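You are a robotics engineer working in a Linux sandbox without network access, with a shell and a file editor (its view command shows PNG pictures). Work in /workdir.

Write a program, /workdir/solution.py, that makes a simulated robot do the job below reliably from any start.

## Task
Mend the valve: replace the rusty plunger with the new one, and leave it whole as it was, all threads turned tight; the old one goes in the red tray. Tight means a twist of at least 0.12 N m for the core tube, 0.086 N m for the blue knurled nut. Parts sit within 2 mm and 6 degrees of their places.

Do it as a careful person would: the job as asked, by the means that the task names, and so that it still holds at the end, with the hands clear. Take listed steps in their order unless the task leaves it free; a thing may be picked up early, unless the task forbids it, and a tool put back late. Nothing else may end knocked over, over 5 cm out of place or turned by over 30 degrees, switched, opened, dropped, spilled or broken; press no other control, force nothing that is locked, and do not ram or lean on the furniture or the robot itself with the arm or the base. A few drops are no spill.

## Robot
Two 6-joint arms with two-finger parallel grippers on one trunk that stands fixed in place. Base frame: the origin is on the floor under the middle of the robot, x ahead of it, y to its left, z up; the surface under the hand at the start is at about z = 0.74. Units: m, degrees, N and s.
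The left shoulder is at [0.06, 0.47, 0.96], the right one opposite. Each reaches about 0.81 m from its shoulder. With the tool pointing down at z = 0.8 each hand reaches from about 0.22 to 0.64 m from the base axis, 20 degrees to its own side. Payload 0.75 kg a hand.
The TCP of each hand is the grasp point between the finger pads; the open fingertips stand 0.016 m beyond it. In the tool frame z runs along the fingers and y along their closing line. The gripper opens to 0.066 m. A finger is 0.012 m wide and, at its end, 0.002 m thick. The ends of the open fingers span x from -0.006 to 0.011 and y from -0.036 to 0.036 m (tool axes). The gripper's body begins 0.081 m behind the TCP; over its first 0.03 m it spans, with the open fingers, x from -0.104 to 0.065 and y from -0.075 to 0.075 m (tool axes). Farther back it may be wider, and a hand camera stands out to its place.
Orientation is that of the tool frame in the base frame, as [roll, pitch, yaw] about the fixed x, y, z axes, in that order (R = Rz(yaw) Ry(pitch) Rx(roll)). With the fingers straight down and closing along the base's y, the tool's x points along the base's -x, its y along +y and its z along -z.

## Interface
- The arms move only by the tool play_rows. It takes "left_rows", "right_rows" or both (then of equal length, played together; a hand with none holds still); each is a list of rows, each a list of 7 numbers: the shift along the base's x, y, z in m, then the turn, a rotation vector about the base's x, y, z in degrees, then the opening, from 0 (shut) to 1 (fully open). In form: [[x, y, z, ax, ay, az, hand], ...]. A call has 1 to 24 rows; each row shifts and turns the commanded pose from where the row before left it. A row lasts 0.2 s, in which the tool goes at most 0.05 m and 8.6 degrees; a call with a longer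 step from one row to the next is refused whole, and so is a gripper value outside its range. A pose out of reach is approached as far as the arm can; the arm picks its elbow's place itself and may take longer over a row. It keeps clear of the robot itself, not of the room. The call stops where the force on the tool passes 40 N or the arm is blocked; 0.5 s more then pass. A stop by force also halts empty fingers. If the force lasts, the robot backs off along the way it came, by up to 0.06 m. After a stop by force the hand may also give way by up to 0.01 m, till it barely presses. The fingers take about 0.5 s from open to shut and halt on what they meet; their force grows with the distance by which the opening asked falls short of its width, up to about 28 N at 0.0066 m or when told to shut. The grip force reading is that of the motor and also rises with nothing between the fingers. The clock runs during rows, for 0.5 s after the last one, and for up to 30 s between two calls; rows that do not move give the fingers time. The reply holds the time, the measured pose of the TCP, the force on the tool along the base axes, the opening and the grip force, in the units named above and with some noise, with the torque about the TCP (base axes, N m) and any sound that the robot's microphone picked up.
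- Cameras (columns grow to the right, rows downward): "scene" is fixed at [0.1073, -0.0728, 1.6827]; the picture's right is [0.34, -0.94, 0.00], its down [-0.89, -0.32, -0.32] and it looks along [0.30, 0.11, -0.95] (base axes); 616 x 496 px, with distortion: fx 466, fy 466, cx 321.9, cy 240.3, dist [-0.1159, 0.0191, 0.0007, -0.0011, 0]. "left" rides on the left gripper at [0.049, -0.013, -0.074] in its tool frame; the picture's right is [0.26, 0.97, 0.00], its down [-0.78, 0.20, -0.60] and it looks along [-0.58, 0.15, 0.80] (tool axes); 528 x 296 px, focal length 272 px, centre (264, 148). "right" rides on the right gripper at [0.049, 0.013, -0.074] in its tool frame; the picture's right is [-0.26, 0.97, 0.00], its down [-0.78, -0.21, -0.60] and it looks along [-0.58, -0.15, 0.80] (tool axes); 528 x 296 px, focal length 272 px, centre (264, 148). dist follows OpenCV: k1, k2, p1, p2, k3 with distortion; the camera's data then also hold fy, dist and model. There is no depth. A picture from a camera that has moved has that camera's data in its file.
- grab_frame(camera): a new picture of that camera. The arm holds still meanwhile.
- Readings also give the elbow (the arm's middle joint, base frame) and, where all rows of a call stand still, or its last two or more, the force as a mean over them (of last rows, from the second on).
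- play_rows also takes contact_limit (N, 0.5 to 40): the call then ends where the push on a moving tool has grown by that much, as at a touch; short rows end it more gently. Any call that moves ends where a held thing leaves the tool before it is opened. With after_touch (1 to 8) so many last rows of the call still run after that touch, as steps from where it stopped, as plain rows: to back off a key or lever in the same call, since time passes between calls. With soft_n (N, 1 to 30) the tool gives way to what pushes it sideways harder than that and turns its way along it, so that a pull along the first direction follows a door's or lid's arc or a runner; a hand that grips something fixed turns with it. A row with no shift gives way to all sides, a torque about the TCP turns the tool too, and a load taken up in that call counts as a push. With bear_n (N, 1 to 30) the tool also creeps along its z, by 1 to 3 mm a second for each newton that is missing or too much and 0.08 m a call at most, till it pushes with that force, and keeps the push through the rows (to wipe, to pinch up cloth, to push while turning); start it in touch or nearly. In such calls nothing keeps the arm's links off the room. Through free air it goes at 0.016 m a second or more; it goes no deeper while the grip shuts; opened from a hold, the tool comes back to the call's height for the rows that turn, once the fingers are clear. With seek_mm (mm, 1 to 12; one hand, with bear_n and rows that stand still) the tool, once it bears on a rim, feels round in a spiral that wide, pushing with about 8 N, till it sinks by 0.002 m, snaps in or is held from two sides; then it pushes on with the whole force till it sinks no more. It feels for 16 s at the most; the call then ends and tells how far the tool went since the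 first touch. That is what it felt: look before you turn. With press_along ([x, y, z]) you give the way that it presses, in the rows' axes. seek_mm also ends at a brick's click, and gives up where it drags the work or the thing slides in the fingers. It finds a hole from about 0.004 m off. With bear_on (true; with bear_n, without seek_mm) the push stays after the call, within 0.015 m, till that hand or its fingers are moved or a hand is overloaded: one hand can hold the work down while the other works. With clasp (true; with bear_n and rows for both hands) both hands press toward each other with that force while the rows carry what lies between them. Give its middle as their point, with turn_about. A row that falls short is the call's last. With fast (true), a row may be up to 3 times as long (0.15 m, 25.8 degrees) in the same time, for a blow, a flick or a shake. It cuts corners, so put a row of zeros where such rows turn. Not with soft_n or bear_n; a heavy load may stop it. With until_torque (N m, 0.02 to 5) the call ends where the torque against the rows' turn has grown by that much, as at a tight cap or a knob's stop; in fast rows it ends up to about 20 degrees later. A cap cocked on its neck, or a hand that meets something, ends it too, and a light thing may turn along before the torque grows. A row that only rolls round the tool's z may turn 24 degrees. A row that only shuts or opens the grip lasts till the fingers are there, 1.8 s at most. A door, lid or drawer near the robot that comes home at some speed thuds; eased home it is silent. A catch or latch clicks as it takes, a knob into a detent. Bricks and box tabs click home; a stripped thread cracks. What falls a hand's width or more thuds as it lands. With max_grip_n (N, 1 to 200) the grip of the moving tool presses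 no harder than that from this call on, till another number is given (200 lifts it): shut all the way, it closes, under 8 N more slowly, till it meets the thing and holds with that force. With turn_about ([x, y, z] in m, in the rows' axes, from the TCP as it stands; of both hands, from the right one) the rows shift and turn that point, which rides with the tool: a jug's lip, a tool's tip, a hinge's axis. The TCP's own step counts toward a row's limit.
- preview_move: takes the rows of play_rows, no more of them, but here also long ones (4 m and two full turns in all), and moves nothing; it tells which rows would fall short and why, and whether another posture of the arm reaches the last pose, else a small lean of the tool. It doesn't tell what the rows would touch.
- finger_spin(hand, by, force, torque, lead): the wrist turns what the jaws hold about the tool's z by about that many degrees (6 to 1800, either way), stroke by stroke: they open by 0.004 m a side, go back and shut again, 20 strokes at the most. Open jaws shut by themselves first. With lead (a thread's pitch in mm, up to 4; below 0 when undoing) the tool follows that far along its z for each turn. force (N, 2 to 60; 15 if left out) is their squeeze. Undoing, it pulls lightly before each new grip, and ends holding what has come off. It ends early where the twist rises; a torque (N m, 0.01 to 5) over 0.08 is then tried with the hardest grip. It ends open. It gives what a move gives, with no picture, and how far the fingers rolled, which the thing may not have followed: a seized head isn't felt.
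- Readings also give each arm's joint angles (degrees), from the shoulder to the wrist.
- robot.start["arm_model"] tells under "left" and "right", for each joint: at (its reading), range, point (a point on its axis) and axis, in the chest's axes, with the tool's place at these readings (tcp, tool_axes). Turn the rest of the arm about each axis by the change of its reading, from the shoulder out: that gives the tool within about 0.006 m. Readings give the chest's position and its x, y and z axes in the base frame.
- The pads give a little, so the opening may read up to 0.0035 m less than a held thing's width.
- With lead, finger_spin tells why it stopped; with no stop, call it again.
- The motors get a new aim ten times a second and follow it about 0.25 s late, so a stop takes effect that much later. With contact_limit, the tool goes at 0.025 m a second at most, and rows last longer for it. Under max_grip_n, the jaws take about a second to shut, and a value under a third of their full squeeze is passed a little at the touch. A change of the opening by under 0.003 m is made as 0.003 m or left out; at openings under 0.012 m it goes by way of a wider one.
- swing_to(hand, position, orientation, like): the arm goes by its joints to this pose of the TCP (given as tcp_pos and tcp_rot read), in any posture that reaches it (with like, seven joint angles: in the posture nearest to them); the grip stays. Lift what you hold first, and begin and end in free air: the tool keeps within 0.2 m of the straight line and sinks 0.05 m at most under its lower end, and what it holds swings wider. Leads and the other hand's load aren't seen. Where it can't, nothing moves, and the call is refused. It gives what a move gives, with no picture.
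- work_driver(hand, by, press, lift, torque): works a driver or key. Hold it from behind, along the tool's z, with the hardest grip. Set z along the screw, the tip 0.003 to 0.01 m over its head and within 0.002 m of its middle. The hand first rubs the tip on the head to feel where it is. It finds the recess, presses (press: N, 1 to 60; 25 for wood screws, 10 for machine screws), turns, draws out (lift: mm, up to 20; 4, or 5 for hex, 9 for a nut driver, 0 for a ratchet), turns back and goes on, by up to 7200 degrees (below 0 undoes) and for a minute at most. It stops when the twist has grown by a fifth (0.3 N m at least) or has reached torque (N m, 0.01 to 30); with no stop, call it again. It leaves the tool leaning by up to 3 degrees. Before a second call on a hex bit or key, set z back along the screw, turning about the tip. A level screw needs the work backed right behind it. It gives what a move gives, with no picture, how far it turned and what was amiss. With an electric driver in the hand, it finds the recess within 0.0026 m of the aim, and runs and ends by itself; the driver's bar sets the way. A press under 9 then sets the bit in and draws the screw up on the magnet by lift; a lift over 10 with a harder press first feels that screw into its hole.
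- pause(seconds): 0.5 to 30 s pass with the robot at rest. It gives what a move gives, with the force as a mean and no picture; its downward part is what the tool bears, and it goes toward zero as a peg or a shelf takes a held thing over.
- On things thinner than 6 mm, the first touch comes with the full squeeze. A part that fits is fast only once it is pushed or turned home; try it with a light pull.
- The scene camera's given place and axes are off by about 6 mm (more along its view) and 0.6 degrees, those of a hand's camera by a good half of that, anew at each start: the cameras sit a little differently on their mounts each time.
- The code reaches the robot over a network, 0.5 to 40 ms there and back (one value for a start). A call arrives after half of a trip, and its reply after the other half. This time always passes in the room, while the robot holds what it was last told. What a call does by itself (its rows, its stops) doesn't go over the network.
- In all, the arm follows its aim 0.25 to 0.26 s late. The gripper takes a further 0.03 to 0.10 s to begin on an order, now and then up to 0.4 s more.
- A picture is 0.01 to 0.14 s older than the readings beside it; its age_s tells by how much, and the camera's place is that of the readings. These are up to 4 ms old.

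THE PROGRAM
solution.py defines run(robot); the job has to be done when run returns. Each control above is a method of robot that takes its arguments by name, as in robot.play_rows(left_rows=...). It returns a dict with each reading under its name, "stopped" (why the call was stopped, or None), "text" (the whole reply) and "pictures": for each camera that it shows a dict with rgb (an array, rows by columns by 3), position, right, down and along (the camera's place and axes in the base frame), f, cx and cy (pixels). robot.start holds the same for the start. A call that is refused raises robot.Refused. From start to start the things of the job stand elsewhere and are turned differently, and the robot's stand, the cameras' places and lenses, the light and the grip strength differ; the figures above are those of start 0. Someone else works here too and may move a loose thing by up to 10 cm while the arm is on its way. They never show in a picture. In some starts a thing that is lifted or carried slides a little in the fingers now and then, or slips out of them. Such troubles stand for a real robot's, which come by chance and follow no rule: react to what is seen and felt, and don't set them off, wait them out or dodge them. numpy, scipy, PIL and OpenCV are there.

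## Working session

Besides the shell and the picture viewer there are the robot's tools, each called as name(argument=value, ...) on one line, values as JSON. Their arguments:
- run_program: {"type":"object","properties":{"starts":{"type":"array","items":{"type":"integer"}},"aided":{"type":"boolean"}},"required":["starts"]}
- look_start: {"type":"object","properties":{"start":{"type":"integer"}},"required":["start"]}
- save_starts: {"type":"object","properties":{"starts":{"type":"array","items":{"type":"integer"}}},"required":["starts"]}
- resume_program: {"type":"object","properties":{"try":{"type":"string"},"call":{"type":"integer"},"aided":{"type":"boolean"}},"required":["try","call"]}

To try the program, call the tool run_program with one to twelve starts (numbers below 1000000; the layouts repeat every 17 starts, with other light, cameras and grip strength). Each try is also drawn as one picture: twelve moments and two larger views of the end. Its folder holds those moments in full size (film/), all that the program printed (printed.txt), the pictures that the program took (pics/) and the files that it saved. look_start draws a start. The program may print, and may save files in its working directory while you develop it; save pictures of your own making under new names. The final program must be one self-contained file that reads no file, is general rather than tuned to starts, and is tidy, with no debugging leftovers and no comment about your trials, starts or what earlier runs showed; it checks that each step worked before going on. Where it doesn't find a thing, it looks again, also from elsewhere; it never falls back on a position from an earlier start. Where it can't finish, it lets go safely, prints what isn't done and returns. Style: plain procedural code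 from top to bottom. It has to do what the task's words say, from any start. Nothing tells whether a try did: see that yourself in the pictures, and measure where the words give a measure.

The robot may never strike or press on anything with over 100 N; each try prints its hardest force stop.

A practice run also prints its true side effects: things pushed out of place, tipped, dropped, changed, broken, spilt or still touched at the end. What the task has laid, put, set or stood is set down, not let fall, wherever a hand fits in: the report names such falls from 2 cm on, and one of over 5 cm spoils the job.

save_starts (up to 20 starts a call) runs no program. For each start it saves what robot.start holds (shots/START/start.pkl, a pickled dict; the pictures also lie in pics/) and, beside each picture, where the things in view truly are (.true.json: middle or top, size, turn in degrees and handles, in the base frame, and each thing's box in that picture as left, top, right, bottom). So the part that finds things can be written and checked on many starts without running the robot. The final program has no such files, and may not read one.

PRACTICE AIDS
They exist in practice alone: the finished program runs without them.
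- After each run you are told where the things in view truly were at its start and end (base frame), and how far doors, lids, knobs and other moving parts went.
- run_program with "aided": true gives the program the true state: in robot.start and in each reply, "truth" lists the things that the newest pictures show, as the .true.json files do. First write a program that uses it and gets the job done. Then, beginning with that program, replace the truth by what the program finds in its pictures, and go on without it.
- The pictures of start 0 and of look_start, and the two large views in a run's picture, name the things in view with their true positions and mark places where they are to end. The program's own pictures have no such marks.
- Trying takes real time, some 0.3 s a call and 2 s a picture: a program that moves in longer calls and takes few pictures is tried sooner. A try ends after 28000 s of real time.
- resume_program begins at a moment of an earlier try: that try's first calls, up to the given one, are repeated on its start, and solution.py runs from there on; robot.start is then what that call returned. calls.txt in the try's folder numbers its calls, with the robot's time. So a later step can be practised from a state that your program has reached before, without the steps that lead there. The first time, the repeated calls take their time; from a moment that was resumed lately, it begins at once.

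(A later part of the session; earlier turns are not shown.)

```bash
cd /workdir; tail -n +12 runs/008_start1/dev.txt | cut -c1-260; tail -2 runs/008_start1/calls.txt
```

```text
   play 19.0 [374.17 152.66 900.08] F [-2.8, 1.8, -1.1] op 0.044 0.0   
   play 19.9 [374.88 154.2  875.58] F [-0.9, -0.3, 2.1] op 0.044 0.0   
   play 20.9 [374.68 154.4  875.18] F [-0.3, -1.4, 1.6] op 0.044 0.0   
   play 21.8 [375.18 155.21 874.59] F [0.4, -1.2, 2.0] op 0.044 0.1   
   play 23.9 [375.04 159.7  870.21] F [-2.5, 2.7, 1.5] op 0.044 0.0   
      q6 -160.2 torque [0.04, 0.05, 0.08]
   play 24.8 [375.87 153.19 872.8 ] F [3.1, -2.9, -1.9] op 0.044 0.0   
   play 25.7 [376.08 154.48 873.98] F [2.3, -2.1, -0.8] op 0.044 0.0   
   play 26.6 [375.37 152.6  873.71] F [2.9, -2.2, -1.1] op 0.044 0.0   
   play 27.8 [375.08 155.6  873.08] F [2.4, -1.1, -1.6] op 0.044 0.0   
   play 28.7 [374.18 155.41 873.17] F [2.2, -0.5, -1.1] op 0.044 0.0   
   play 29.6 [374.38 155.2  873.27] F [1.9, -2.2, -1.5] op 0.044 0.1   
   play 30.5 [374.38 155.2  873.37] F [0.5, -2.2, -1.4] op 0.044 0.1   
   play 31.4 [376.97 154.08 873.52] F [4.1, -3.1, -0.4] op 0.044 0.1   
   play 32.3 [375.77 155.29 873.7 ] F [4.0, -2.4, -1.8] op 0.044 0.1   
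   play 33.2 [374.97 154.61 873.8 ] F [3.0, -4.3, -2.3] op 0.044 0.0   
   play 34.4 [374.67 154.41 873.8 ] F [4.5, -4.8, -0.3] op 0.0267 29.5   
   play 36.3 [374.62 154.06 874.45] F [-0.5, -0.4, -2.3] op 0.0267 30.5   
      q6 -78.1 torque [-0.26, -0.15, -0.12]
   play 38.2 [373.9  154.73 875.58] F [-0.1, 0.5, -2.2] op 0.0264 30.0   
      q6 2.7 torque [-0.27, -0.02, -0.03]
   play 40.1 [373.59 152.47 876.31] F [-0.4, -1.1, -8.7] op 0.0264 29.6   
      q6 83.5 torque [-0.34, -0.15, -0.09]
   play 42.0 [375.08 152.54 877.97] F [1.3, 0.3, -8.7] op 0.0264 29.6   
      q6 163.9 torque [-0.11, -0.06, -0.09]
   play 43.1 [374.89 152.94 879.53] F [0.9, 0.6, -15.1] op 0.026 30.3   
  truth [('new plunger', [0.475, 0.166, 0.763], -125.0, 0), ('black coil', [0.375, 0.151, 0.834], -90.0, 0), ('core tube', [0.375, 0.155, 0.83], -90.0, 0), ('blue knurled nut', [0.375, 0.155, 0.861], -141.0, 0)]
   play 44.3 [375.   152.94 879.43] F [4.2, -4.4, -4.7] op 0.026 29.8   
   play 45.8 [375.09 152.84 879.44] F [0.3, -0.8, 0.9] op 0.044 0.1   
   play 49.5 [375.25 152.31 880.31] F [2.9, -4.2, -1.4] op 0.044 0.1   
      q6 -158.9 torque [-0.07, -0.05, 0.05]
   play 50.6 [374.68 154.7  875.58] F [4.9, -3.9, -1.9] op 0.044 0.0   
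   play 51.5 [374.89 154.52 875.09] F [3.4, -3.6, -1.0] op 0.044 0.1   
   play 52.5 [374.88 154.53 874.61] F [3.1, -3.7, 0.3] op 0.044 0.1   
   play 53.6 [374.79 154.82 874.6 ] F [1.8, -2.6, 1.0] op 0.0264 30.0   
   play 55.5 [374.64 154.28 875.07] F [1.0, -0.2, -2.2] op 0.0264 29.8   
      q6 -83.3 torque [-0.26, -0.12, -0.1]
   play 57.4 [374.63 154.14 875.62] F [1.7, -1.2, -0.2] op 0.0264 29.1   
      q6 -2.8 torque [-0.18, 0.01, -0.06]
   play 59.3 [374.63 153.91 876.27] F [2.9, -2.2, -2.4] op 0.0264 29.5   
      q6 77.6 torque [-0.11, -0.05, -0.05]
   play 61.2 [374.93 153.69 877.62] F [1.0, -1.6, -6.6] op 0.0264 29.5   
      q6 157.9 torque [-0.22, 0.05, -0.11]
   play 62.4 [374.74 153.99 878.3 ] F [2.6, -2.2, -15.7] op 0.026 28.5   
  truth [('new plunger', [0.475, 0.166, 0.763], -125.0, 0), ('black coil', [0.375, 0.151, 0.834], -90.0, 0), ('core tube', [0.375, 0.155, 0.83], -90.0, 0), ('blue knurled nut', [0.375, 0.155, 0.862], -176.0, 0)]
   play 63.5 [374.73 153.99 878.4 ] F [2.4, -2.4, -14.8] op 0.026 29.3   
   play 65.4 [375.04 153.88 878.41] F [-0.1, -0.1, -0.3] op 0.044 0.0   
   play 69.0 [378.62 154.51 883.94] F [4.1, -5.1, -1.0] op 0.044 0.1   
      q6 -158.6 torque [0.06, -0.01, 0.05]
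   play 69.9 [370.86 155.26 874.86] F [3.7, -3.4, -0.9] op 0.044 0.0   
   play 70.8 [373.99 156.02 876.47] F [-3.2, 2.8, -0.7] op 0.044 0.0   
   play 71.7 [374.99 154.91 876.79] F [-2.9, 1.9, -0.5] op 0.044 0.1   
   play 72.6 [375.48 154.32 877.01] F [-3.6, 3.2, -1.4] op 0.044 0.1   
   play 73.5 [375.2  155.01 875.89] F [-3.1, 3.1, 0.2] op 0.044 0.1   
   play 75.2 [374.99 154.5  875.58] F [-1.2, 0.9, 0.2] op 0.027 29.6   
   play 77.1 [374.95 154.06 876.34] F [-1.9, 2.3, -0.1] op 0.027 30.2   
      q6 -81.2 torque [-0.08, -0.03, -0.09]
   play 79.0 [375.15 154.03 876.79] F [-3.5, 2.8, 0.1] op 0.027 29.4   
      q6 -0.9 torque [-0.25, 0.02, -0.11]
   play 80.9 [375.23 153.69 877.34] F [-4.3, 3.8, 0.5] op 0.027 30.2   
      q6 80.2 torque [-0.37, -0.2, -0.07]
   play 82.8 [375.13 153.46 877.98] F [-2.8, 3.0, -0.3] op 0.0267 30.5   
      q6 160.6 torque [-0.26, 0.22, -0.07]
   play 83.9 [375.04 153.46 877.96] F [1.5, -2.0, -12.2] op 0.0267 29.8   
  truth [('new plunger', [0.475, 0.166, 0.763], -125.0, 0), ('black coil', [0.375, 0.151, 0.834], -90.0, 0), ('core tube', [0.375, 0.155, 0.83], -90.0, 0), ('blue knurled nut', [0.375, 0.155, 0.864], 147.0, 0)]
   play 85.1 [375.13 153.56 877.97] F [7.2, -7.5, -4.3] op 0.0267 29.8   
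   play 86.6 [375.23 153.46 877.97] F [0.1, -0.4, 0.0] op 0.0437 0.1   
   play 90.2 [376.52 155.62 880.01] F [3.6, -3.9, -1.4] op 0.0437 0.0   
      q6 -158.6 torque [0.03, 0.01, 0.05]
   play 91.1 [374.98 155.39 877.06] F [4.4, -4.7, -1.7] op 0.0437 0.2   
   play 92.0 [375.4  155.01 877.18] F [3.7, -4.7, -1.0] op 0.0437 0.1   
   play 93.2 [374.89 154.52 877.39] F [1.4, -2.4, 0.2] op 0.0267 29.5   
   play 95.1 [374.64 154.36 878.13] F [0.1, -1.3, -5.0] op 0.0267 30.3   
      q6 -81.3 torque [-0.26, -0.14, -0.1]
   play 97.0 [374.24 154.63 879.26] F [-1.2, 0.4, -2.8] op 0.0264 28.3   
      q6 -1.1 torque [-0.18, -0.07, -0.11]
   play 98.9 [373.8  152.9  880.12] F [0.2, -1.0, -8.7] op 0.0264 28.7   
      q6 79.9 torque [-0.33, -0.13, -0.08]
   play 100.8 [375.2  152.46 881.57] F [0.4, -0.2, -8.8] op 0.0264 28.4   
      q6 160.5 torque [-0.28, -0.02, -0.06]
   play 102.0 [374.92 153.25 883.92] F [0.5, 0.2, -13.9] op 0.026 28.2   
  truth [('new plunger', [0.475, 0.166, 0.763], -125.0, 0), ('black coil', [0.375, 0.151, 0.834], -90.0, 0), ('core tube', [0.375, 0.155, 0.83], -90.0, 0), ('blue knurled nut', [0.375, 0.155, 0.865], 96.0, 0)]
   play 103.2 [375.12 153.25 883.82] F [3.2, -3.2, -4.0] op 0.026 28.5   
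   play 104.7 [375.22 153.24 883.82] F [-0.1, 0.4, -0.4] op 0.044 0.1   
None
   play 106.0 [377.47 151.58 915.04] F [-0.9, -0.8, -2.4] op 0.044 0.0   
   play 108.1 [379.58 152.22 924.98] F [-5.0, 5.2, 0.3] op 0.044 0.0   
      q6 -0.6 torque [-0.03, -0.04, 0.07]
76 108.1 s play_rows
77 108.1 s grab_frame
```

```bash
cd /workdir; ls; ls runs; wc -l src/*.py *.py; cat build.py; cat src/10_geometry.py src/15_models.py
```

```text
an1.py
an2.py
an3.py
ba0.pkl
ba0.py
build.py
cases.pkl
dev.py
devlog.py
dv.py
fing.py
mont.py
pics
runs
shots
solution.py
src
start0
t1.py
t2.pkl
t2.py
t3.py
v
x1.py
x2.py
x3.py
xc.py
002_start0
003_start0
003_start1
003_start8
004_start8
005_start1
006_start1
007_start1
008_start1
  153 src/10_geometry.py
   37 src/15_models.py
  131 src/20_vision.py
  192 src/30_arm.py
   10 an1.py
   30 an2.py
   16 an3.py
   94 ba0.py
    4 build.py
   39 dev.py
   22 devlog.py
   40 dv.py
   63 fing.py
   19 mont.py
  591 solution.py
   13 t1.py
   32 t2.py
   27 t3.py
   25 x1.py
   16 x2.py
    7 x3.py
   43 xc.py
 1604 total
import glob,sys
s=''.join(open(f).read() for f in sorted(glob.glob('/workdir/src/[0-8]*.py')))
for f in sys.argv[1:]: s+='\n\n'+open(f).read()
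open('/workdir/solution.py','w').write(s.rstrip()+'\n')
"""Mend the solenoid valve: strip it, bin the rusty plunger, fit the new one and rebuild it.

Lengths are in m and angles in radians unless a name says otherwise. A pose is a 4 x 4 matrix.
"""
from types import SimpleNamespace

import cv2
import numpy as np
from scipy.optimize import least_squares
from scipy.spatial import ConvexHull
from scipy.spatial.transform import Rotation

MM = 0.001
DEG = np.pi / 180
X, Y, Z = np.eye(3)


# ---------------------------------------------------------------- poses

def unit(v):
    return v / np.maximum(np.linalg.norm(v, axis=-1, keepdims=True), 1e-12)


def pose(position=(0, 0, 0), turn=(0, 0, 0)):
    """The pose at a position, turned by a rotation vector or matrix."""
    result = np.eye(4)
    result[:3, :3] = turn if np.ndim(turn) == 2 else cv2.Rodrigues(np.array(turn, float))[0]
    result[:3, 3] = position
    return result


def inverse(frame):
    return pose(-frame[:3, :3].T @ frame[:3, 3], frame[:3, :3].T)


def place(frame, points):
    return np.asarray(points) @ frame[:3, :3].T + frame[:3, 3]


def nudged(frame, step):
    """The frame shifted by step[:3] and turned about its own origin by step[3:], in outer axes."""
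    return pose(frame[:3, 3] + step[:3], pose(turn=step[3:])[:3, :3] @ frame[:3, :3])


def shifted(frame, shift):
    return pose(frame[:3, 3] + shift, frame[:3, :3])


def step_between(start, end):
    """The step that nudges one pose into another."""
    turn = Rotation.from_matrix(end[:3, :3] @ start[:3, :3].T).as_rotvec()
    return np.r_[end[:3, 3] - start[:3, 3], turn]


def heading(vector):
    return np.arctan2(vector[1], vector[0])


def level(angle):
    return np.array([np.cos(angle), np.sin(angle), 0.0])


def wrapped(angle):
    return (angle + np.pi) % (2 * np.pi) - np.pi


# ---------------------------------------------------------------- solids

def polygon(across, sides=32):
    """A regular outline, given by its width across the flats; with many sides, a circle."""
    angles = (np.arange(sides) + 0.5) * 2 * np.pi / sides
    return np.c_[np.cos(angles), np.sin(angles)] * across / 2 / np.cos(np.pi / sides)


def rectangle(length, width, radius=0.0):
    corners = np.array([[1, 1], [-1, 1], [-1, -1], [1, -1]]) * [length / 2 - radius, width / 2 - radius]
    if not radius:
        return corners
    angles = (np.arange(4)[:, None] + np.linspace(0, 1, 6)) * np.pi / 2
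    return (corners[:, None] + radius * np.stack([np.cos(angles), np.sin(angles)], -1)).reshape(-1, 2)


def hull(points):
    """A convex solid that can hide things but has no edges to be fitted."""
    planes = np.unique(ConvexHull(points).equations.round(7), axis=0)
    return SimpleNamespace(corners=np.array(points), planes=planes)


def prism(outline, bottom, top, frame=np.eye(4), bore=None, rims=(0, 1)):
    """A convex outline drawn out along z, in mm, with the rim of a bore on its ends."""
    outline, ends = np.array(outline) * MM, np.array([bottom, top]) * MM
    solid = hull(place(frame, [[*corner, z] for corner in outline for z in ends]))
    solid.outline, solid.ends, solid.frame, solid.rims = outline, ends, frame, rims
    solid.bore = bore
    return solid


def moved(solids, frame):
    """The solids, as things that hide others, at a pose."""
    back = inverse(frame)
    return [SimpleNamespace(corners=place(frame, solid.corners), planes=solid.planes @ back) for solid in solids]


def hidden(points, eye, solids, margin):
    """Which points lie behind one of the solids, each grown by the margin."""
    covered = np.zeros(len(points), bool)
    for solid in solids:
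        start = solid.planes[:, :3] @ eye + solid.planes[:, 3] - margin
        slope = (points - eye) @ solid.planes[:, :3].T
        crossing = -start / np.where(abs(slope) < 1e-12, 1e-12, slope)
        enter = np.where(slope < 0, crossing, 0).max(1)
        leave = np.where(slope >= 0, crossing, 1).min(1)
        covered |= enter < np.minimum(leave, 1)
    return covered


def rim_samples(outline, spacing):
    """Points along an outline, with its direction and the number of the side at each."""
    sides = np.roll(outline, -1, 0) - outline
    lengths = np.linalg.norm(sides, axis=1)
    count = max(8, int(lengths.sum() / spacing))
    along = (np.arange(count) + 0.5) * lengths.sum() / count
    side = np.searchsorted(np.cumsum(lengths), along)
    part = (along - np.cumsum(lengths)[side]) / lengths[side] + 1
    return outline[side] + sides[side] * part[:, None], unit(sides)[side], side


def prism_edges(solid, eye, spacing):
    """Points and directions of the edges that a prism turns to the eye."""
    eye = place(inverse(solid.frame), eye)
    sides = unit(np.roll(solid.outline, -1, 0) - solid.outline)
    facing = ((eye[:2] - solid.outline) * np.c_[sides[:, 1], -sides[:, 0]]).sum(1) > 0
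    points, directions = [np.zeros((0, 3))], [np.zeros((0, 3))]
    for end in solid.rims:
        z = solid.ends[end]
        face_seen = (eye[2] > z) == bool(end)
        rim, tangent, side = rim_samples(solid.outline, spacing)
        rims = [(rim[facing[side] | face_seen], tangent[facing[side] | face_seen])]
        if face_seen and solid.bore is not None:
            rims.append(rim_samples(polygon(solid.bore * MM), spacing)[:2])
        for rim, tangent in rims:
            points.append(np.c_[rim, np.full(len(rim), z)])
            directions.append(np.c_[tangent, np.zeros(len(rim))])
    sharp = (sides * np.roll(sides, 1, 0)).sum(1) < 0.8
    before = np.roll(facing, 1)
    count = max(1, int(np.ptp(solid.ends) / spacing))
    heights = solid.ends[0] + (np.arange(count) + 0.5) * np.ptp(solid.ends) / count
    for corner in solid.outline[(facing != before) | (sharp & facing)]:
        points.append(np.c_[np.tile(corner, (count, 1)), heights])
        directions.append(np.tile(Z, (count, 1)))
    return place(solid.frame, np.concatenate(points)), np.concatenate(directions) @ solid.frame[:3, :3].T


# ---------------------------------------------------------------- the parts, each with its origin under its axis

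EDGE_STEP = 14.0


def port(side):
    frame = pose([0, 0, 30.5 * MM], Y * side * np.pi / 2)
    return [prism(polygon(26, 6), 25, 38, frame, rims=[0]), prism(polygon(30, 6), 38, 54, frame),
            prism(polygon(22), 54, 60, frame)]


BODY = ([prism(rectangle(50, 46, 6), 8, 62), prism(rectangle(140, 80), 0, 7.5)] + port(1) + port(-1)
        + [prism(polygon(8.5), 8, 10.7, pose([x * MM, y * MM, 0]), rims=[1]) for x in (-59, 59) for y in (-29, 29)])
NUT = [prism(polygon(28), 0, 13, bore=10.5)]
COIL = [prism(rectangle(38.5, 38.5, 7), 0, 39), prism(rectangle(7, 26) + [22.5, 0], 7.5, 34)]


def stacked(solids, frame):
    """The solids of a part as they sit at a pose in another part's frame."""
    return [prism(s.outline / MM, *(s.ends / MM), frame @ s.frame, s.bore, s.rims) for s in solids]


def finger(side, opening, shape=(3.6, 5.0, 0.35, 0.095, 0.2, 0.45, 0.0)):
    """One finger in the tool's frame, with the three edges of its outline round the tip."""
    middle, half, far_x, far_y, near_x, near_y, thick = shape
    flip, out = np.array([1, side, 1]) * MM, np.array([0, opening / 2 / MM, 0])
    far, near = np.array([middle - half, 0, 16]), np.array([middle + half, thick, 16])
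    up_far, up_near = np.array([-far_x, far_y, -1]), np.array([near_x, near_y, -1])
    solid = hull((np.array([far, near, near + [0, 0.5, 0], far + 75 * up_far, far + 75 * up_far + [0, 22, 0],
                            near + 75 * up_near, near + 75 * up_near * [1, 0.2, 1]]) + out) * flip)
    lines = [(far + 3 * up_far, far + 36 * up_far, 18), (near + 2 * up_near, near + 24 * up_near, 18),
             (0.8 * far + 0.2 * near, 0.2 * far + 0.8 * near, 8)]
    solid.wires = (np.concatenate([(np.linspace(a, b, n) + out) * flip for a, b, n in lines]),
                   np.concatenate([np.tile(unit((b - a) * flip), (n, 1)) for a, b, n in lines]))
    return solid
```

```bash
cd /workdir; cat src/20_vision.py src/30_arm.py
```

```text
# ---------------------------------------------------------------- fitting solids to pictures

def project(view, points):
    """Pixel positions of points; those behind the camera land far outside the picture."""
    local = place(inverse(view.camera), points)
    flat = local[..., :2] / np.maximum(local[..., 2:], 1e-3)
    return flat * view.focal + view.centre


def sight_lines(view, pixels):
    flat = (np.asarray(pixels, float) - view.centre) / view.focal
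    return unit(np.concatenate([flat, np.ones_like(flat[..., :1])], -1) @ view.camera[:3, :3].T)


def on_plane(view, pixels, height):
    """Where the sight lines of pixels meet a level plane."""
    lines, eye = sight_lines(view, pixels), view.camera[:3, 3]
    return eye + lines * (height - eye[2]) / np.minimum(lines[..., 2:], -1e-3)


def in_picture(view, pixels, border=3):
    size = np.array(view.image.shape[1::-1])
    return np.all((pixels >= border) & (pixels <= size - 1 - border), axis=-1)


def sample(image, pixels):
    """The image at a two-dimensional array of pixel positions."""
    return cv2.remap(image, pixels.astype(np.float32), None, cv2.INTER_LINEAR, borderMode=cv2.BORDER_REPLICATE)


def visible_edges(view, solids, frame, spacing_px=4):
    """Edge points of a model that show in a view: in the model's frame, as pixels, and their pixel normals."""
    eye = place(inverse(frame), view.camera[:3, 3])
    spacing = spacing_px * np.linalg.norm(eye - solids[0].corners.mean(0)) / view.focal
    edges = [prism_edges(solid, eye, spacing) for solid in solids if hasattr(solid, "outline")]
    edges += [solid.wires for solid in solids if hasattr(solid, "wires")]
    points, directions = (np.concatenate(part) for part in zip(*edges))
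    pixels = project(view, place(frame, points))
    tangent = unit(project(view, place(frame, points + 1e-4 * directions)) - pixels)
    seen = in_picture(view, pixels) & ~hidden(points, eye, solids, -0.2 * MM)
    seen &= ~hidden(place(frame, points), view.camera[:3, 3], view.blockers, 0.4 * MM)
    return points[seen], pixels[seen], np.c_[-tangent[:, 1], tangent[:, 0]][seen]


def edge_peaks(view, pixels, normals, reach):
    """Offsets and strengths (0 to 1) of the colour edges that cross each normal."""
    offsets = np.arange(-reach - 1.5, reach + 1.6, 0.5)
    lines = pixels[:, None] + normals[:, None] * offsets[:, None]
    aside = np.c_[normals[:, 1], -normals[:, 0]][:, None]
    profile = sum(sample(view.image, lines + k * aside) for k in (-1, 0, 1)) / 3
    slope = np.linalg.norm(profile[:, 3:] - profile[:, :-3], axis=2)
    left, middle, right = slope[:, :-2], slope[:, 1:-1], slope[:, 2:]
    fine = 0.25 * (left - right) / np.minimum(left - 2 * middle + right, -1e-6)
    strength = np.where((middle > left) & (middle >= right), middle ** 2 / (middle ** 2 + EDGE_STEP ** 2), 0)
    return offsets[2:-3] + 0.25 + np.clip(fine, -0.5, 0.5), strength


def pixel_rates(view, points, normals, origin):
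    """How each point's pixel moves along its normal with a step of the model about its origin."""
    local = place(inverse(view.camera), points)
    rate = np.c_[normals, -(normals * local[:, :2]).sum(1) / local[:, 2]] * view.focal / local[:, 2:]
    rate = rate @ view.camera[:3, :3].T
    return np.c_[rate, np.cross(points - origin, rate)]


def fit(views, solids, frame, spread, reach=4.0):
    """Draw a model onto the edges in the views, from a first pose that may be off by the spread (six numbers).

    Gives the pose, the share of the edges that were found, and the information matrix of the pose.
    """
    first, prior = frame, np.diag(1 / np.square(spread))
    for width in np.geomspace(reach, 0.7, 7):
        information, pull, found = np.zeros((6, 6)), np.zeros(6), [np.zeros(0)]
        for view in views:
            points, pixels, normals = visible_edges(view, solids, frame)
            if len(points) < 4:
                continue
            offsets, strength = edge_peaks(view, pixels, normals, 2.5 * width)
            weights = strength * np.exp(-0.5 * (offsets / width) ** 2)
            total = weights.sum(1)
            trust = total / (total + 0.25) / (1 + width ** 2)
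            rates = pixel_rates(view, place(frame, points), normals, frame[:3, 3])
            information += (rates.T * trust) @ rates
            pull += rates.T @ (trust * (weights * offsets).sum(1) / np.maximum(total, 1e-9))
            found.append(weights.max(1))
        frame = nudged(frame, 1.3 * np.linalg.solve(information + prior, pull - prior @ step_between(first, frame)))
    found = np.concatenate(found)
    return SimpleNamespace(pose=frame, score=found.sum() / max(len(found), 20), information=information,
                           count=len(found))


def edge_maps(view):
    """For eight directions, how strongly the picture has an edge across that direction near each pixel."""
    if view.maps is None:
        smooth = cv2.GaussianBlur(view.image, (0, 0), 0.8)
        across, down = (cv2.Sobel(smooth, -1, *order) / 4 for order in ((1, 0), (0, 1)))
        slopes = [np.linalg.norm(across * np.cos(a) + down * np.sin(a), axis=2) for a in np.arange(8) * np.pi / 8]
        maps = [np.maximum(slopes[k] - 1.5 * slopes[(k + 4) % 8], 0) for k in range(8)]
        view.maps = np.array([cv2.GaussianBlur(m ** 2 / (m ** 2 + EDGE_STEP ** 2), (0, 0), 1.2) for m in maps],
                             np.float32)
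    return view.maps


def best_shift(view, solids, frame, reach):
    """Slide a model's edges over the picture: the best score, and the pixel shift that gives it."""
    _, pixels, normals = visible_edges(view, solids, frame)
    maps = np.pad(edge_maps(view), ((0, 0), (reach, reach), (reach, reach)))
    bins = np.round(np.arctan2(normals[:, 1], normals[:, 0]) / (np.pi / 8)).astype(int) % 8
    size = 2 * reach + 1
    total = np.zeros((size, size))
    for k, (column, row) in zip(bins, np.round(pixels).astype(int)):
        total += maps[k, row:row + size, column:column + size]
    row, column = np.unravel_index(total.argmax(), total.shape)
    return total.max() / max(len(pixels), 20), np.array([column, row]) - reach


def search(view, solids, frames, reach, slide_level=False):
    """Each of the poses, slid across the view to where it suits best: (score, pose) pairs, the best first."""
    results = []
    for frame in frames:
        score, shift = best_shift(view, solids, frame, reach)
        middle = place(frame, solids[0].corners.mean(0))
        pixel, eye = project(view, middle) + shift, view.camera[:3, 3]
        if slide_level:
            there = on_plane(view, pixel, middle[2])
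        else:
            there = eye + sight_lines(view, pixel) * np.linalg.norm(middle - eye)
        results.append((score, shifted(frame, there - middle)))
    return sorted(results, key=lambda result: -result[0])


# ---------------------------------------------------------------- the arms

JOINTS = [0, 1, 3, 4, 5, 6]
FULL_OPENING = 0.066
STICKING = np.array([0.15, 0.55, 0.45, 0.08, 0.05, 0.22]) * DEG  # how far each joint trails its aim


def new_arm(robot, hand):
    start = robot.start
    model = start["arm_model"][hand]
    chest = pose(start["chest position"], np.array(start["chest axes"]).T)
    arm = SimpleNamespace(
        robot=robot, hand=hand, zero=np.radians(model["at"])[JOINTS], limits=np.radians(model["range"])[JOINTS],
        axes=unit(np.array(model["axis"])[JOINTS] @ chest[:3, :3].T),
        points=place(chest, np.array(model["point"])[JOINTS]),
        rest=chest @ pose(model["tcp"], Rotation.from_matrix(np.array(model["tool_axes"]).T).as_matrix()),
        errors=np.zeros(6), lag=np.zeros(6), grip=1.0, held=None, sightings=[])
    note(arm, start)
    arm.mount = inverse(arm.read) @ camera_pose(start["pictures"][hand])
    return arm


def forward(arm, joints):
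    """The tool's pose at joint angles, and its rates of shift and turn with each joint."""
    frame, axes, points = np.eye(4), [], []
    for axis, point, angle in zip(arm.axes, arm.points, joints - arm.zero):
        axes.append(frame[:3, :3] @ axis)
        points.append(place(frame, point))
        turn = cv2.Rodrigues(axis * angle)[0]
        frame = frame @ pose(point - turn @ point, turn)
    tool = frame @ arm.rest
    return tool, np.r_[np.cross(axes, tool[:3, 3] - np.array(points)).T, np.array(axes).T]


def backward(arm, tool, joints):
    """Joint angles near the given ones that bring the tool to a pose, and by how far they miss it."""
    weight = np.array([1, 1, 1, 0.2, 0.2, 0.2])
    for _ in range(40):
        there, rates = forward(arm, joints)
        miss, rates = step_between(there, tool) * weight, rates * weight[:, None]
        if np.linalg.norm(miss) < 1e-5:
            break
        step = np.linalg.solve(rates.T @ rates + (1e-6 + 0.1 * miss @ miss) * np.eye(6), rates.T @ miss)
        joints = np.clip(joints + step, *arm.limits.T)
    return joints, np.linalg.norm(miss)


def true_tool(arm, joints, read, errors):
    return forward(arm, joints + errors)[0] @ inverse(forward(arm, joints)[0]) @ read


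def note(arm, reply):
    """Take in the readings of a reply."""
    hand = arm.hand
    turn = Rotation.from_euler("xyz", reply[hand + "_tcp_rot"], degrees=True).as_matrix()
    arm.reply, arm.read = reply, pose(reply[hand + "_tcp_pos"], turn)
    arm.joints = np.radians(reply[hand + "_joint angles"])[JOINTS]
    arm.tool = true_tool(arm, arm.joints, arm.read, arm.errors)
    arm.opening = reply[hand + "_opening"]
    return reply


def play(arm, steps, still=2, **options):
    """Play steps of the tool, then let it come to rest."""
    rows = [[*step[:3], *np.degrees(step[3:]), arm.grip] for step in list(steps) + [np.zeros(6)] * still]
    for first in range(0, len(rows), 24):
        reply = note(arm, arm.robot.play_rows(**{arm.hand + "_rows": rows[first:first + 24]}, **options))
        if reply["stopped"]:
            break
    return reply


def between(start, end, share):
    return nudged(start, step_between(start, end) * share)


def move(arm, tool, speed=0.03, **options):
    """Go straight to a true pose of the tool, leading each joint by what its friction holds back."""
    now = arm.joints + arm.errors
    step = step_between(arm.tool, tool)
    count = int(max(np.linalg.norm(step[:3]) / speed, np.linalg.norm(step[3:]) / (7 * DEG))) + 1
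    joints = backward(arm, arm.tool, now)[0]
    aim, lag, steps = forward(arm, joints - arm.errors + arm.lag)[0], arm.lag, []
    for k in range(1, count + 1):
        before, joints = joints, backward(arm, between(arm.tool, tool, k / count), joints)[0]
        lag = np.clip(lag + 1.5 * (joints - before), -STICKING, STICKING)
        previous, aim = aim, forward(arm, joints - arm.errors + lag)[0]
        steps.append(step_between(previous, aim))
    reply = play(arm, steps, **options)
    arm.lag = np.clip(joints + lag - backward(arm, arm.tool, joints)[0], -STICKING, STICKING)
    return reply


def trim(arm, tool, point):
    """Swing the wrist alone, which hardly sticks, to bring a point of the tool over its place."""
    rates = forward(arm, arm.joints)[1][:, 3:]
    lever = arm.tool[:3, :3] @ point
    sideways = (rates[:3] + np.cross(rates[3:].T, lever).T)[:2]
    miss = np.r_[(place(tool, point) - place(arm.tool, point))[:2], 0]
    turns = np.linalg.lstsq(np.r_[sideways, 0.2 * rates[5:]], 0.9 * miss, rcond=0.05)[0]
    return play(arm, [rates @ turns], still=1)


def settle(arm, tool, point=np.zeros(3), within=0.45 * MM, height=1.0 * MM, tries=10):
    """Move to a pose and correct until a point of the tool is at its place."""
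    for _ in range(tries):
        miss = place(tool, point) - place(arm.tool, point)
        sideways, turn = np.linalg.norm(miss[:2]), np.linalg.norm(step_between(arm.tool, tool)[3:])
        if abs(miss[2]) > height or sideways > 2.5 * MM or turn > 1.2 * DEG:
            move(arm, tool, still=1)
        elif sideways > within:
            trim(arm, tool, point)
        else:
            return True
    return False


def set_jaws(arm, width, **options):
    arm.grip = float(np.clip(width / FULL_OPENING, 0, 1))
    return play(arm, [], **options)


def pointing(position, yaw, lean=0.0):
    """A tool pose with the camera looking along the yaw and the fingers leaning that way from straight down."""
    return pose(position, Z * yaw) @ pose(turn=Y * (np.pi - lean))


# ---------------------------------------------------------------- the hand cameras

def camera_pose(picture):
    axes = np.c_[picture["right"], picture["down"], picture["along"]]
    return pose(picture["position"], Rotation.from_matrix(axes).as_matrix())


def new_view(picture, camera, blockers=()):
    return SimpleNamespace(image=picture["rgb"].astype(np.float32), camera=camera, focal=picture["f"],
                           centre=np.array([picture["cx"], picture["cy"]]) - 0.5, blockers=list(blockers), maps=None)


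def fingers(opening):
    return [finger(1, opening), finger(-1, opening)]


def look(arm):
    """A picture from the hand's camera, placed where the camera truly is."""
    picture = arm.robot.grab_frame(camera=arm.hand)["pictures"][arm.hand]
    view = new_view(picture, arm.tool @ arm.mount, moved(fingers(arm.opening), arm.tool))
    view.tool, view.joints, view.read, view.opening = arm.tool, arm.joints, arm.read, arm.opening
    return view


def find_mount(arm, view):
    """Find how the camera sits on the hand from the outline of the open fingers."""
    local = SimpleNamespace(**{**vars(view), "camera": arm.mount, "blockers": []})
    model = fingers(arm.opening)
    guesses = search(local, model, [pose(arm.mount[:3, 2] * depth) for depth in np.arange(-14, 15, 2) * MM], 45)
    found = fit([local], model, guesses[0][1], [4 * MM] * 3 + [0.3 * DEG] * 3, 3)
    if found.score > 0.7:
        arm.mount = inverse(found.pose) @ arm.mount
        view.camera, view.blockers = view.tool @ arm.mount, moved(model, view.tool)
    return found.score > 0.7


def add_sighting(arm, view, found):
    """Keep where a picture showed the valve, in the camera's own frame."""
    turn = np.kron(np.eye(2), view.camera[:3, :3])
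    spread = 0.3 * np.linalg.inv(found.information + np.eye(6)) + np.diag([0.15 * MM] * 3 + [0.06 * DEG] * 3) ** 2
    arm.sightings.append(SimpleNamespace(
        joints=view.joints, read=view.read, valve=inverse(view.camera) @ found.pose,
        weight=np.linalg.inv(np.linalg.cholesky(turn.T @ spread @ turn))))


def calibrate(arm, valve, spread):
    """Work out the joints' errors and the valve's pose from all sightings. Gives the valve's pose."""
    arm.fingers_mount = getattr(arm, "fingers_mount", arm.mount)
    prior = np.r_[[2.5 * DEG] * 6, [0.3 * MM] * 3, [0.25 * DEG] * 3, spread]

    def misses(values):
        errors, mount, there = np.split(values * prior, 3)
        rows = [values]
        for seen in arm.sightings:
            camera = true_tool(arm, seen.joints, seen.read, errors) @ nudged(pose(), mount) @ arm.fingers_mount
            rows.append(seen.weight @ step_between(seen.valve, inverse(camera) @ nudged(valve, there)))
        return np.concatenate(rows)

    result = least_squares(misses, np.zeros(18), loss="soft_l1", f_scale=2.0, diff_step=None)
    arm.errors, mount, there = np.split(result.x * prior, 3)
    arm.mount = nudged(pose(), mount) @ arm.fingers_mount
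    note(arm, arm.reply)
    return nudged(valve, there)
```

```bash
cd /workdir; cat devlog.py xc.py x3.py dv.py mont.py
```

```text
import pickle as _pk, os as _os
np.set_printoptions(suppress=True,precision=2,linewidth=200)
_LOG=open('dev.txt','w'); _VIEWS=[]
def dbg(*a): print(*a,file=_LOG,flush=True)
U6=np.array([1e3]*3+[57.3]*3)
_look=look
def look(arm,tag=''):
    v=_look(arm); d=dict(vars(v)); d['image']=d['image'].astype(np.uint8); d['tag']=tag; d['t']=arm.reply['t']; d['hand']=arm.hand
    _os.makedirs('views',exist_ok=True); _pk.dump(d,open(f'views/{len(_VIEWS):03d}.pkl','wb')); _VIEWS.append(1)
    return v
def truth(reply,name):
    return next((t for t in reply['truth'] if t['name']==name),None)
def save_arm(arm,name,**k):
    _pk.dump(({a:b for a,b in vars(arm).items() if a not in('robot','reply')},k),open(name+'.pkl','wb'))
def load_arm(robot,path):
    d,k=_pk.load(open(path,'rb')); arm=SimpleNamespace(**d); arm.robot=robot; note(arm,robot.start); return arm,k
_play=play
def play(arm,steps,still=2,**o):
    r=_play(arm,steps,still,**o); h=arm.hand
    dbg('   play',r['t'],arm.tool[:3,3]*1e3,'F',r[h+'_contact_force'],'op',r[h+'_opening'],r[h+'_grip_force'],r['stopped'] or '',o or '',extra(r)); return r
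def extra(r):
    return ' / '.join(l for l in r['text'].split('\n') if not l.startswith(('t:','left_','right_','chest','left joints','right joints','stopped')))
WHOLE=BODY+stacked(COIL,pose([0,0,.074]))+stacked(NUT,pose([0,0,.113]))
def aim_at(arm,point,yaw,lean,dist):
    T=pointing([0,0,0],yaw,lean); C=T@arm.mount
    return shifted(T,point-C[:3,3]-C[:3,:3]@unit(np.array([0,-0.13,1]))*dist)
def cal(robot):
    arm=new_arm(robot,'left'); other=new_arm(robot,'right')
    move(other,pointing([0.3,-0.3,1.04],0))
    c=truth(robot.start,'core tube'); V0=pose([*c['centre'][:2],0.74],Z*c['yaw']*DEG); V=V0
    for k,(yaw,lean,dist) in enumerate([(-30,0,.24),(20,0,0.19),(-100,0,.19),(-45,0,.17)]):
        move(arm,aim_at(arm,V[:3,3]+[0,0,.06],yaw*DEG,lean*DEG,dist))
        v=look(arm)
        if k==0: dbg('mount',find_mount(arm,v),arm.mount[:3,3]*1e3)
        g=search(v,WHOLE,[nudged(V,np.r_[0,0,0,0,0,a*DEG]) for a in (-6,-3,0,3,6)],40)
        f=fit([v],WHOLE,g[0][1],[.01]*3+[.07]*3,6); f=fit([v],WHOLE,f.pose,[.01]*3+[.07]*3,2.5)
        dbg(k,f.score,step_between(V,f.pose)*U6)
        add_sighting(arm,v,f); V=calibrate(arm,V0,[.0002,.0002,.0002,1e-4,1e-4,0.002])
    save_arm(arm,'cal',V=V)
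    return arm,V
def spin(arm,**k):
    r=note(arm,arm.robot.finger_spin(hand=arm.hand,**k)); dbg('spin',k,r['t'],arm.tool[:3,3]*1e3,r[arm.hand+'_opening'],r[arm.hand+'_grip_force'],r['stopped'],extra(r),r[arm.hand+'_joint angles'][-1]); 
    tell(r); return r
def tell(r,names=('core tube','black coil','blue knurled nut','rusty plunger','new plunger','spring')):
    dbg('  truth',[(t['name'],t.get('centre'),t.get('yaw'),t.get('tilt')) for t in r.get('truth',[]) if any(n in t['name'] for n in names)])
def roll(arm,angle,rise=0.0,rate=15,still=1,**o):
    """turn the last joint alone"""
    n=int(abs(angle)/(rate*DEG))+1
    ax=forward(arm,arm.joints)[1][3:,5]; ax=ax*np.sign(ax[2])
    r=play(arm,[np.r_[Z*rise/n,ax*angle/n]]*n,still=still,**o)
    dbg('      q6',r[arm.hand+'_joint angles'][-1],'torque',r[arm.hand+'_torque']); return r
def yaw_of(arm): return heading(-arm.tool[:3,0])
def spin_to(arm,q6): return roll(arm,q6*DEG-arm.joints[5],rate=23)
def unscrew(arm,P,z,width,strokes,pitch):
    for s in range(strokes):
        spin_to(arm,-160)
        settle(arm,pointing(P+[0,0,z],yaw_of(arm)))
        set_jaws(arm,0); 
        for k in range(4): roll(arm,80*DEG,pitch*80/360); 
        z+=pitch*320/360
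        T=arm.tool; move(arm,shifted(T,Z*0.006)); tell(look2(arm))
        if arm.tool[2,3]-T[2,3]>0.004: return True
        move(arm,T); set_jaws(arm,width)
def look2(arm):
    look(arm); return arm.reply
def run(robot):
    arm,V=cal(robot); P=V[:3,3]
    move(arm,pointing(P+[0,0,.16],-45*DEG)); set_jaws(arm,0.044)
    settle(arm,pointing(P+[0,0,.135],-45*DEG))
    dbg(unscrew(arm,P,.133,.044,4,.0015))
    move(arm,shifted(arm.tool,Z*0.03)); spin_to(arm,0); look(arm)
    save_arm(arm,'a',V=V)
import glob, pickle, sys, numpy as np, cv2
from PIL import Image
exec(compile(''.join(open(f).read() for f in sorted(glob.glob('/workdir/src/[0-8]*.py'))),'lib','exec'))
np.set_printoptions(suppress=True,precision=2,linewidth=200)
def draw(view,items,scale=3,crop=None,color=(255,255,0),auto=None):
    v=cv2.resize(np.clip(view.image,0,255).astype(np.uint8),None,fx=scale,fy=scale,interpolation=cv2.INTER_CUBIC); allp=[]
    for solids,frame in items:
        _,px,_=visible_edges(view,solids,frame,3); allp.append(px)
        for p in px: cv2.circle(v,(int((p[0]+.5)*scale),int((p[1]+.5)*scale)),1 if scale>2.5 else 0,color,-1)
    if auto:
        c=np.concatenate(allp); c=(c.min(0)+c.max(0))/2 if len(c) else np.array([264,148]); 
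        v=np.pad(v,((auto[1],auto[1]),(auto[0],auto[0]),(0,0))); x=int(c[0]*scale+auto[0]/2); y=int(c[1]*scale+auto[1]/2); v=v[y:y+auto[1],x:x+auto[0]]
    if crop: v=v[int(crop[1]*scale):int(crop[3]*scale),int(crop[0]*scale):int(crop[2]*scale)]
    return np.ascontiguousarray(v[::-1,::-1])
def tile(T,cols=3,out='/workdir/v/a.png'):
    T=list(T)
    while len(T)%cols: T.append(np.zeros_like(T[0]))
    Image.fromarray(np.vstack([np.hstack(T[i:i+cols]) for i in range(0,len(T),cols)])).save(out)
def tune(make,params,cases,steps=(1,0.5,0.25,0.12),refit=None,keys=None):
    """coordinate search on shape params; cases: list of [view,frame]"""
    def score(p):
        S=make(**p); t=0;n=0
        for view,frame in cases:
            _,px,nn=visible_edges(view,S,frame)
            if len(px)<2: continue
            o,s=edge_peaks(view,px,nn,3); t+=((s*np.exp(-0.5*(o/1.0)**2)).max(1)-0.35).sum(); n+=len(px)
        return t
    p=dict(params); best=score(p)
    for st in steps:
        for k in (keys or p):
            for sg in (1,-1):
                while True:
                    q=dict(p); q[k]+=sg*st; s=score(q)
                    if s>best: best,p=s,q
                    else: break
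        if refit: refit(make(**p)); best=score(p)
    return {k:round(v,2) for k,v in p.items()}
def lv(run,k):
    d=pickle.load(open(f'/workdir/runs/{run}/views/{k:03d}.pkl','rb')); d['image']=d['image'].astype(np.float32); return SimpleNamespace(**d)
U6=np.array([1e3]*3+[57.3]*3)
import sys
from PIL import Image, ImageDraw
def mont(files,out,cols=3,scale=1.0,rot=True,crop=None):
    ims=[]
    for f in files:
        im=Image.open(f).convert('RGB')
        if crop: im=im.crop(crop)
        if rot and 'scene' not in f and 'film' not in f: im=im.rotate(180)
        im=im.resize((int(im.width*scale),int(im.height*scale)),Image.LANCZOS)
        ImageDraw.Draw(im).text((3,3),f.split('/')[-1],fill=(255,255,0))
        ims.append(im)
    w=max(i.width for i in ims);h=max(i.height for i in ims)
    W=Image.new('RGB',(w*min(cols,len(ims)),h*((len(ims)+cols-1)//cols)))
    for k,i in enumerate(ims): W.paste(i,((k%cols)*w,(k//cols)*h))
    W.save(out)
if __name__=='__main__':
    import argparse
    a=argparse.ArgumentParser();a.add_argument('files',nargs='+');a.add_argument('-o',default='v/a.png');a.add_argument('-c',type=int,default=3);a.add_argument('-s',type=float,default=1);a.add_argument('-n',action='store_true');a.add_argument('--crop')
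    x=a.parse_args(); mont(x.files,x.o,x.c,x.s,not x.n,tuple(map(int,x.crop.split(','))) if x.crop else None)
```

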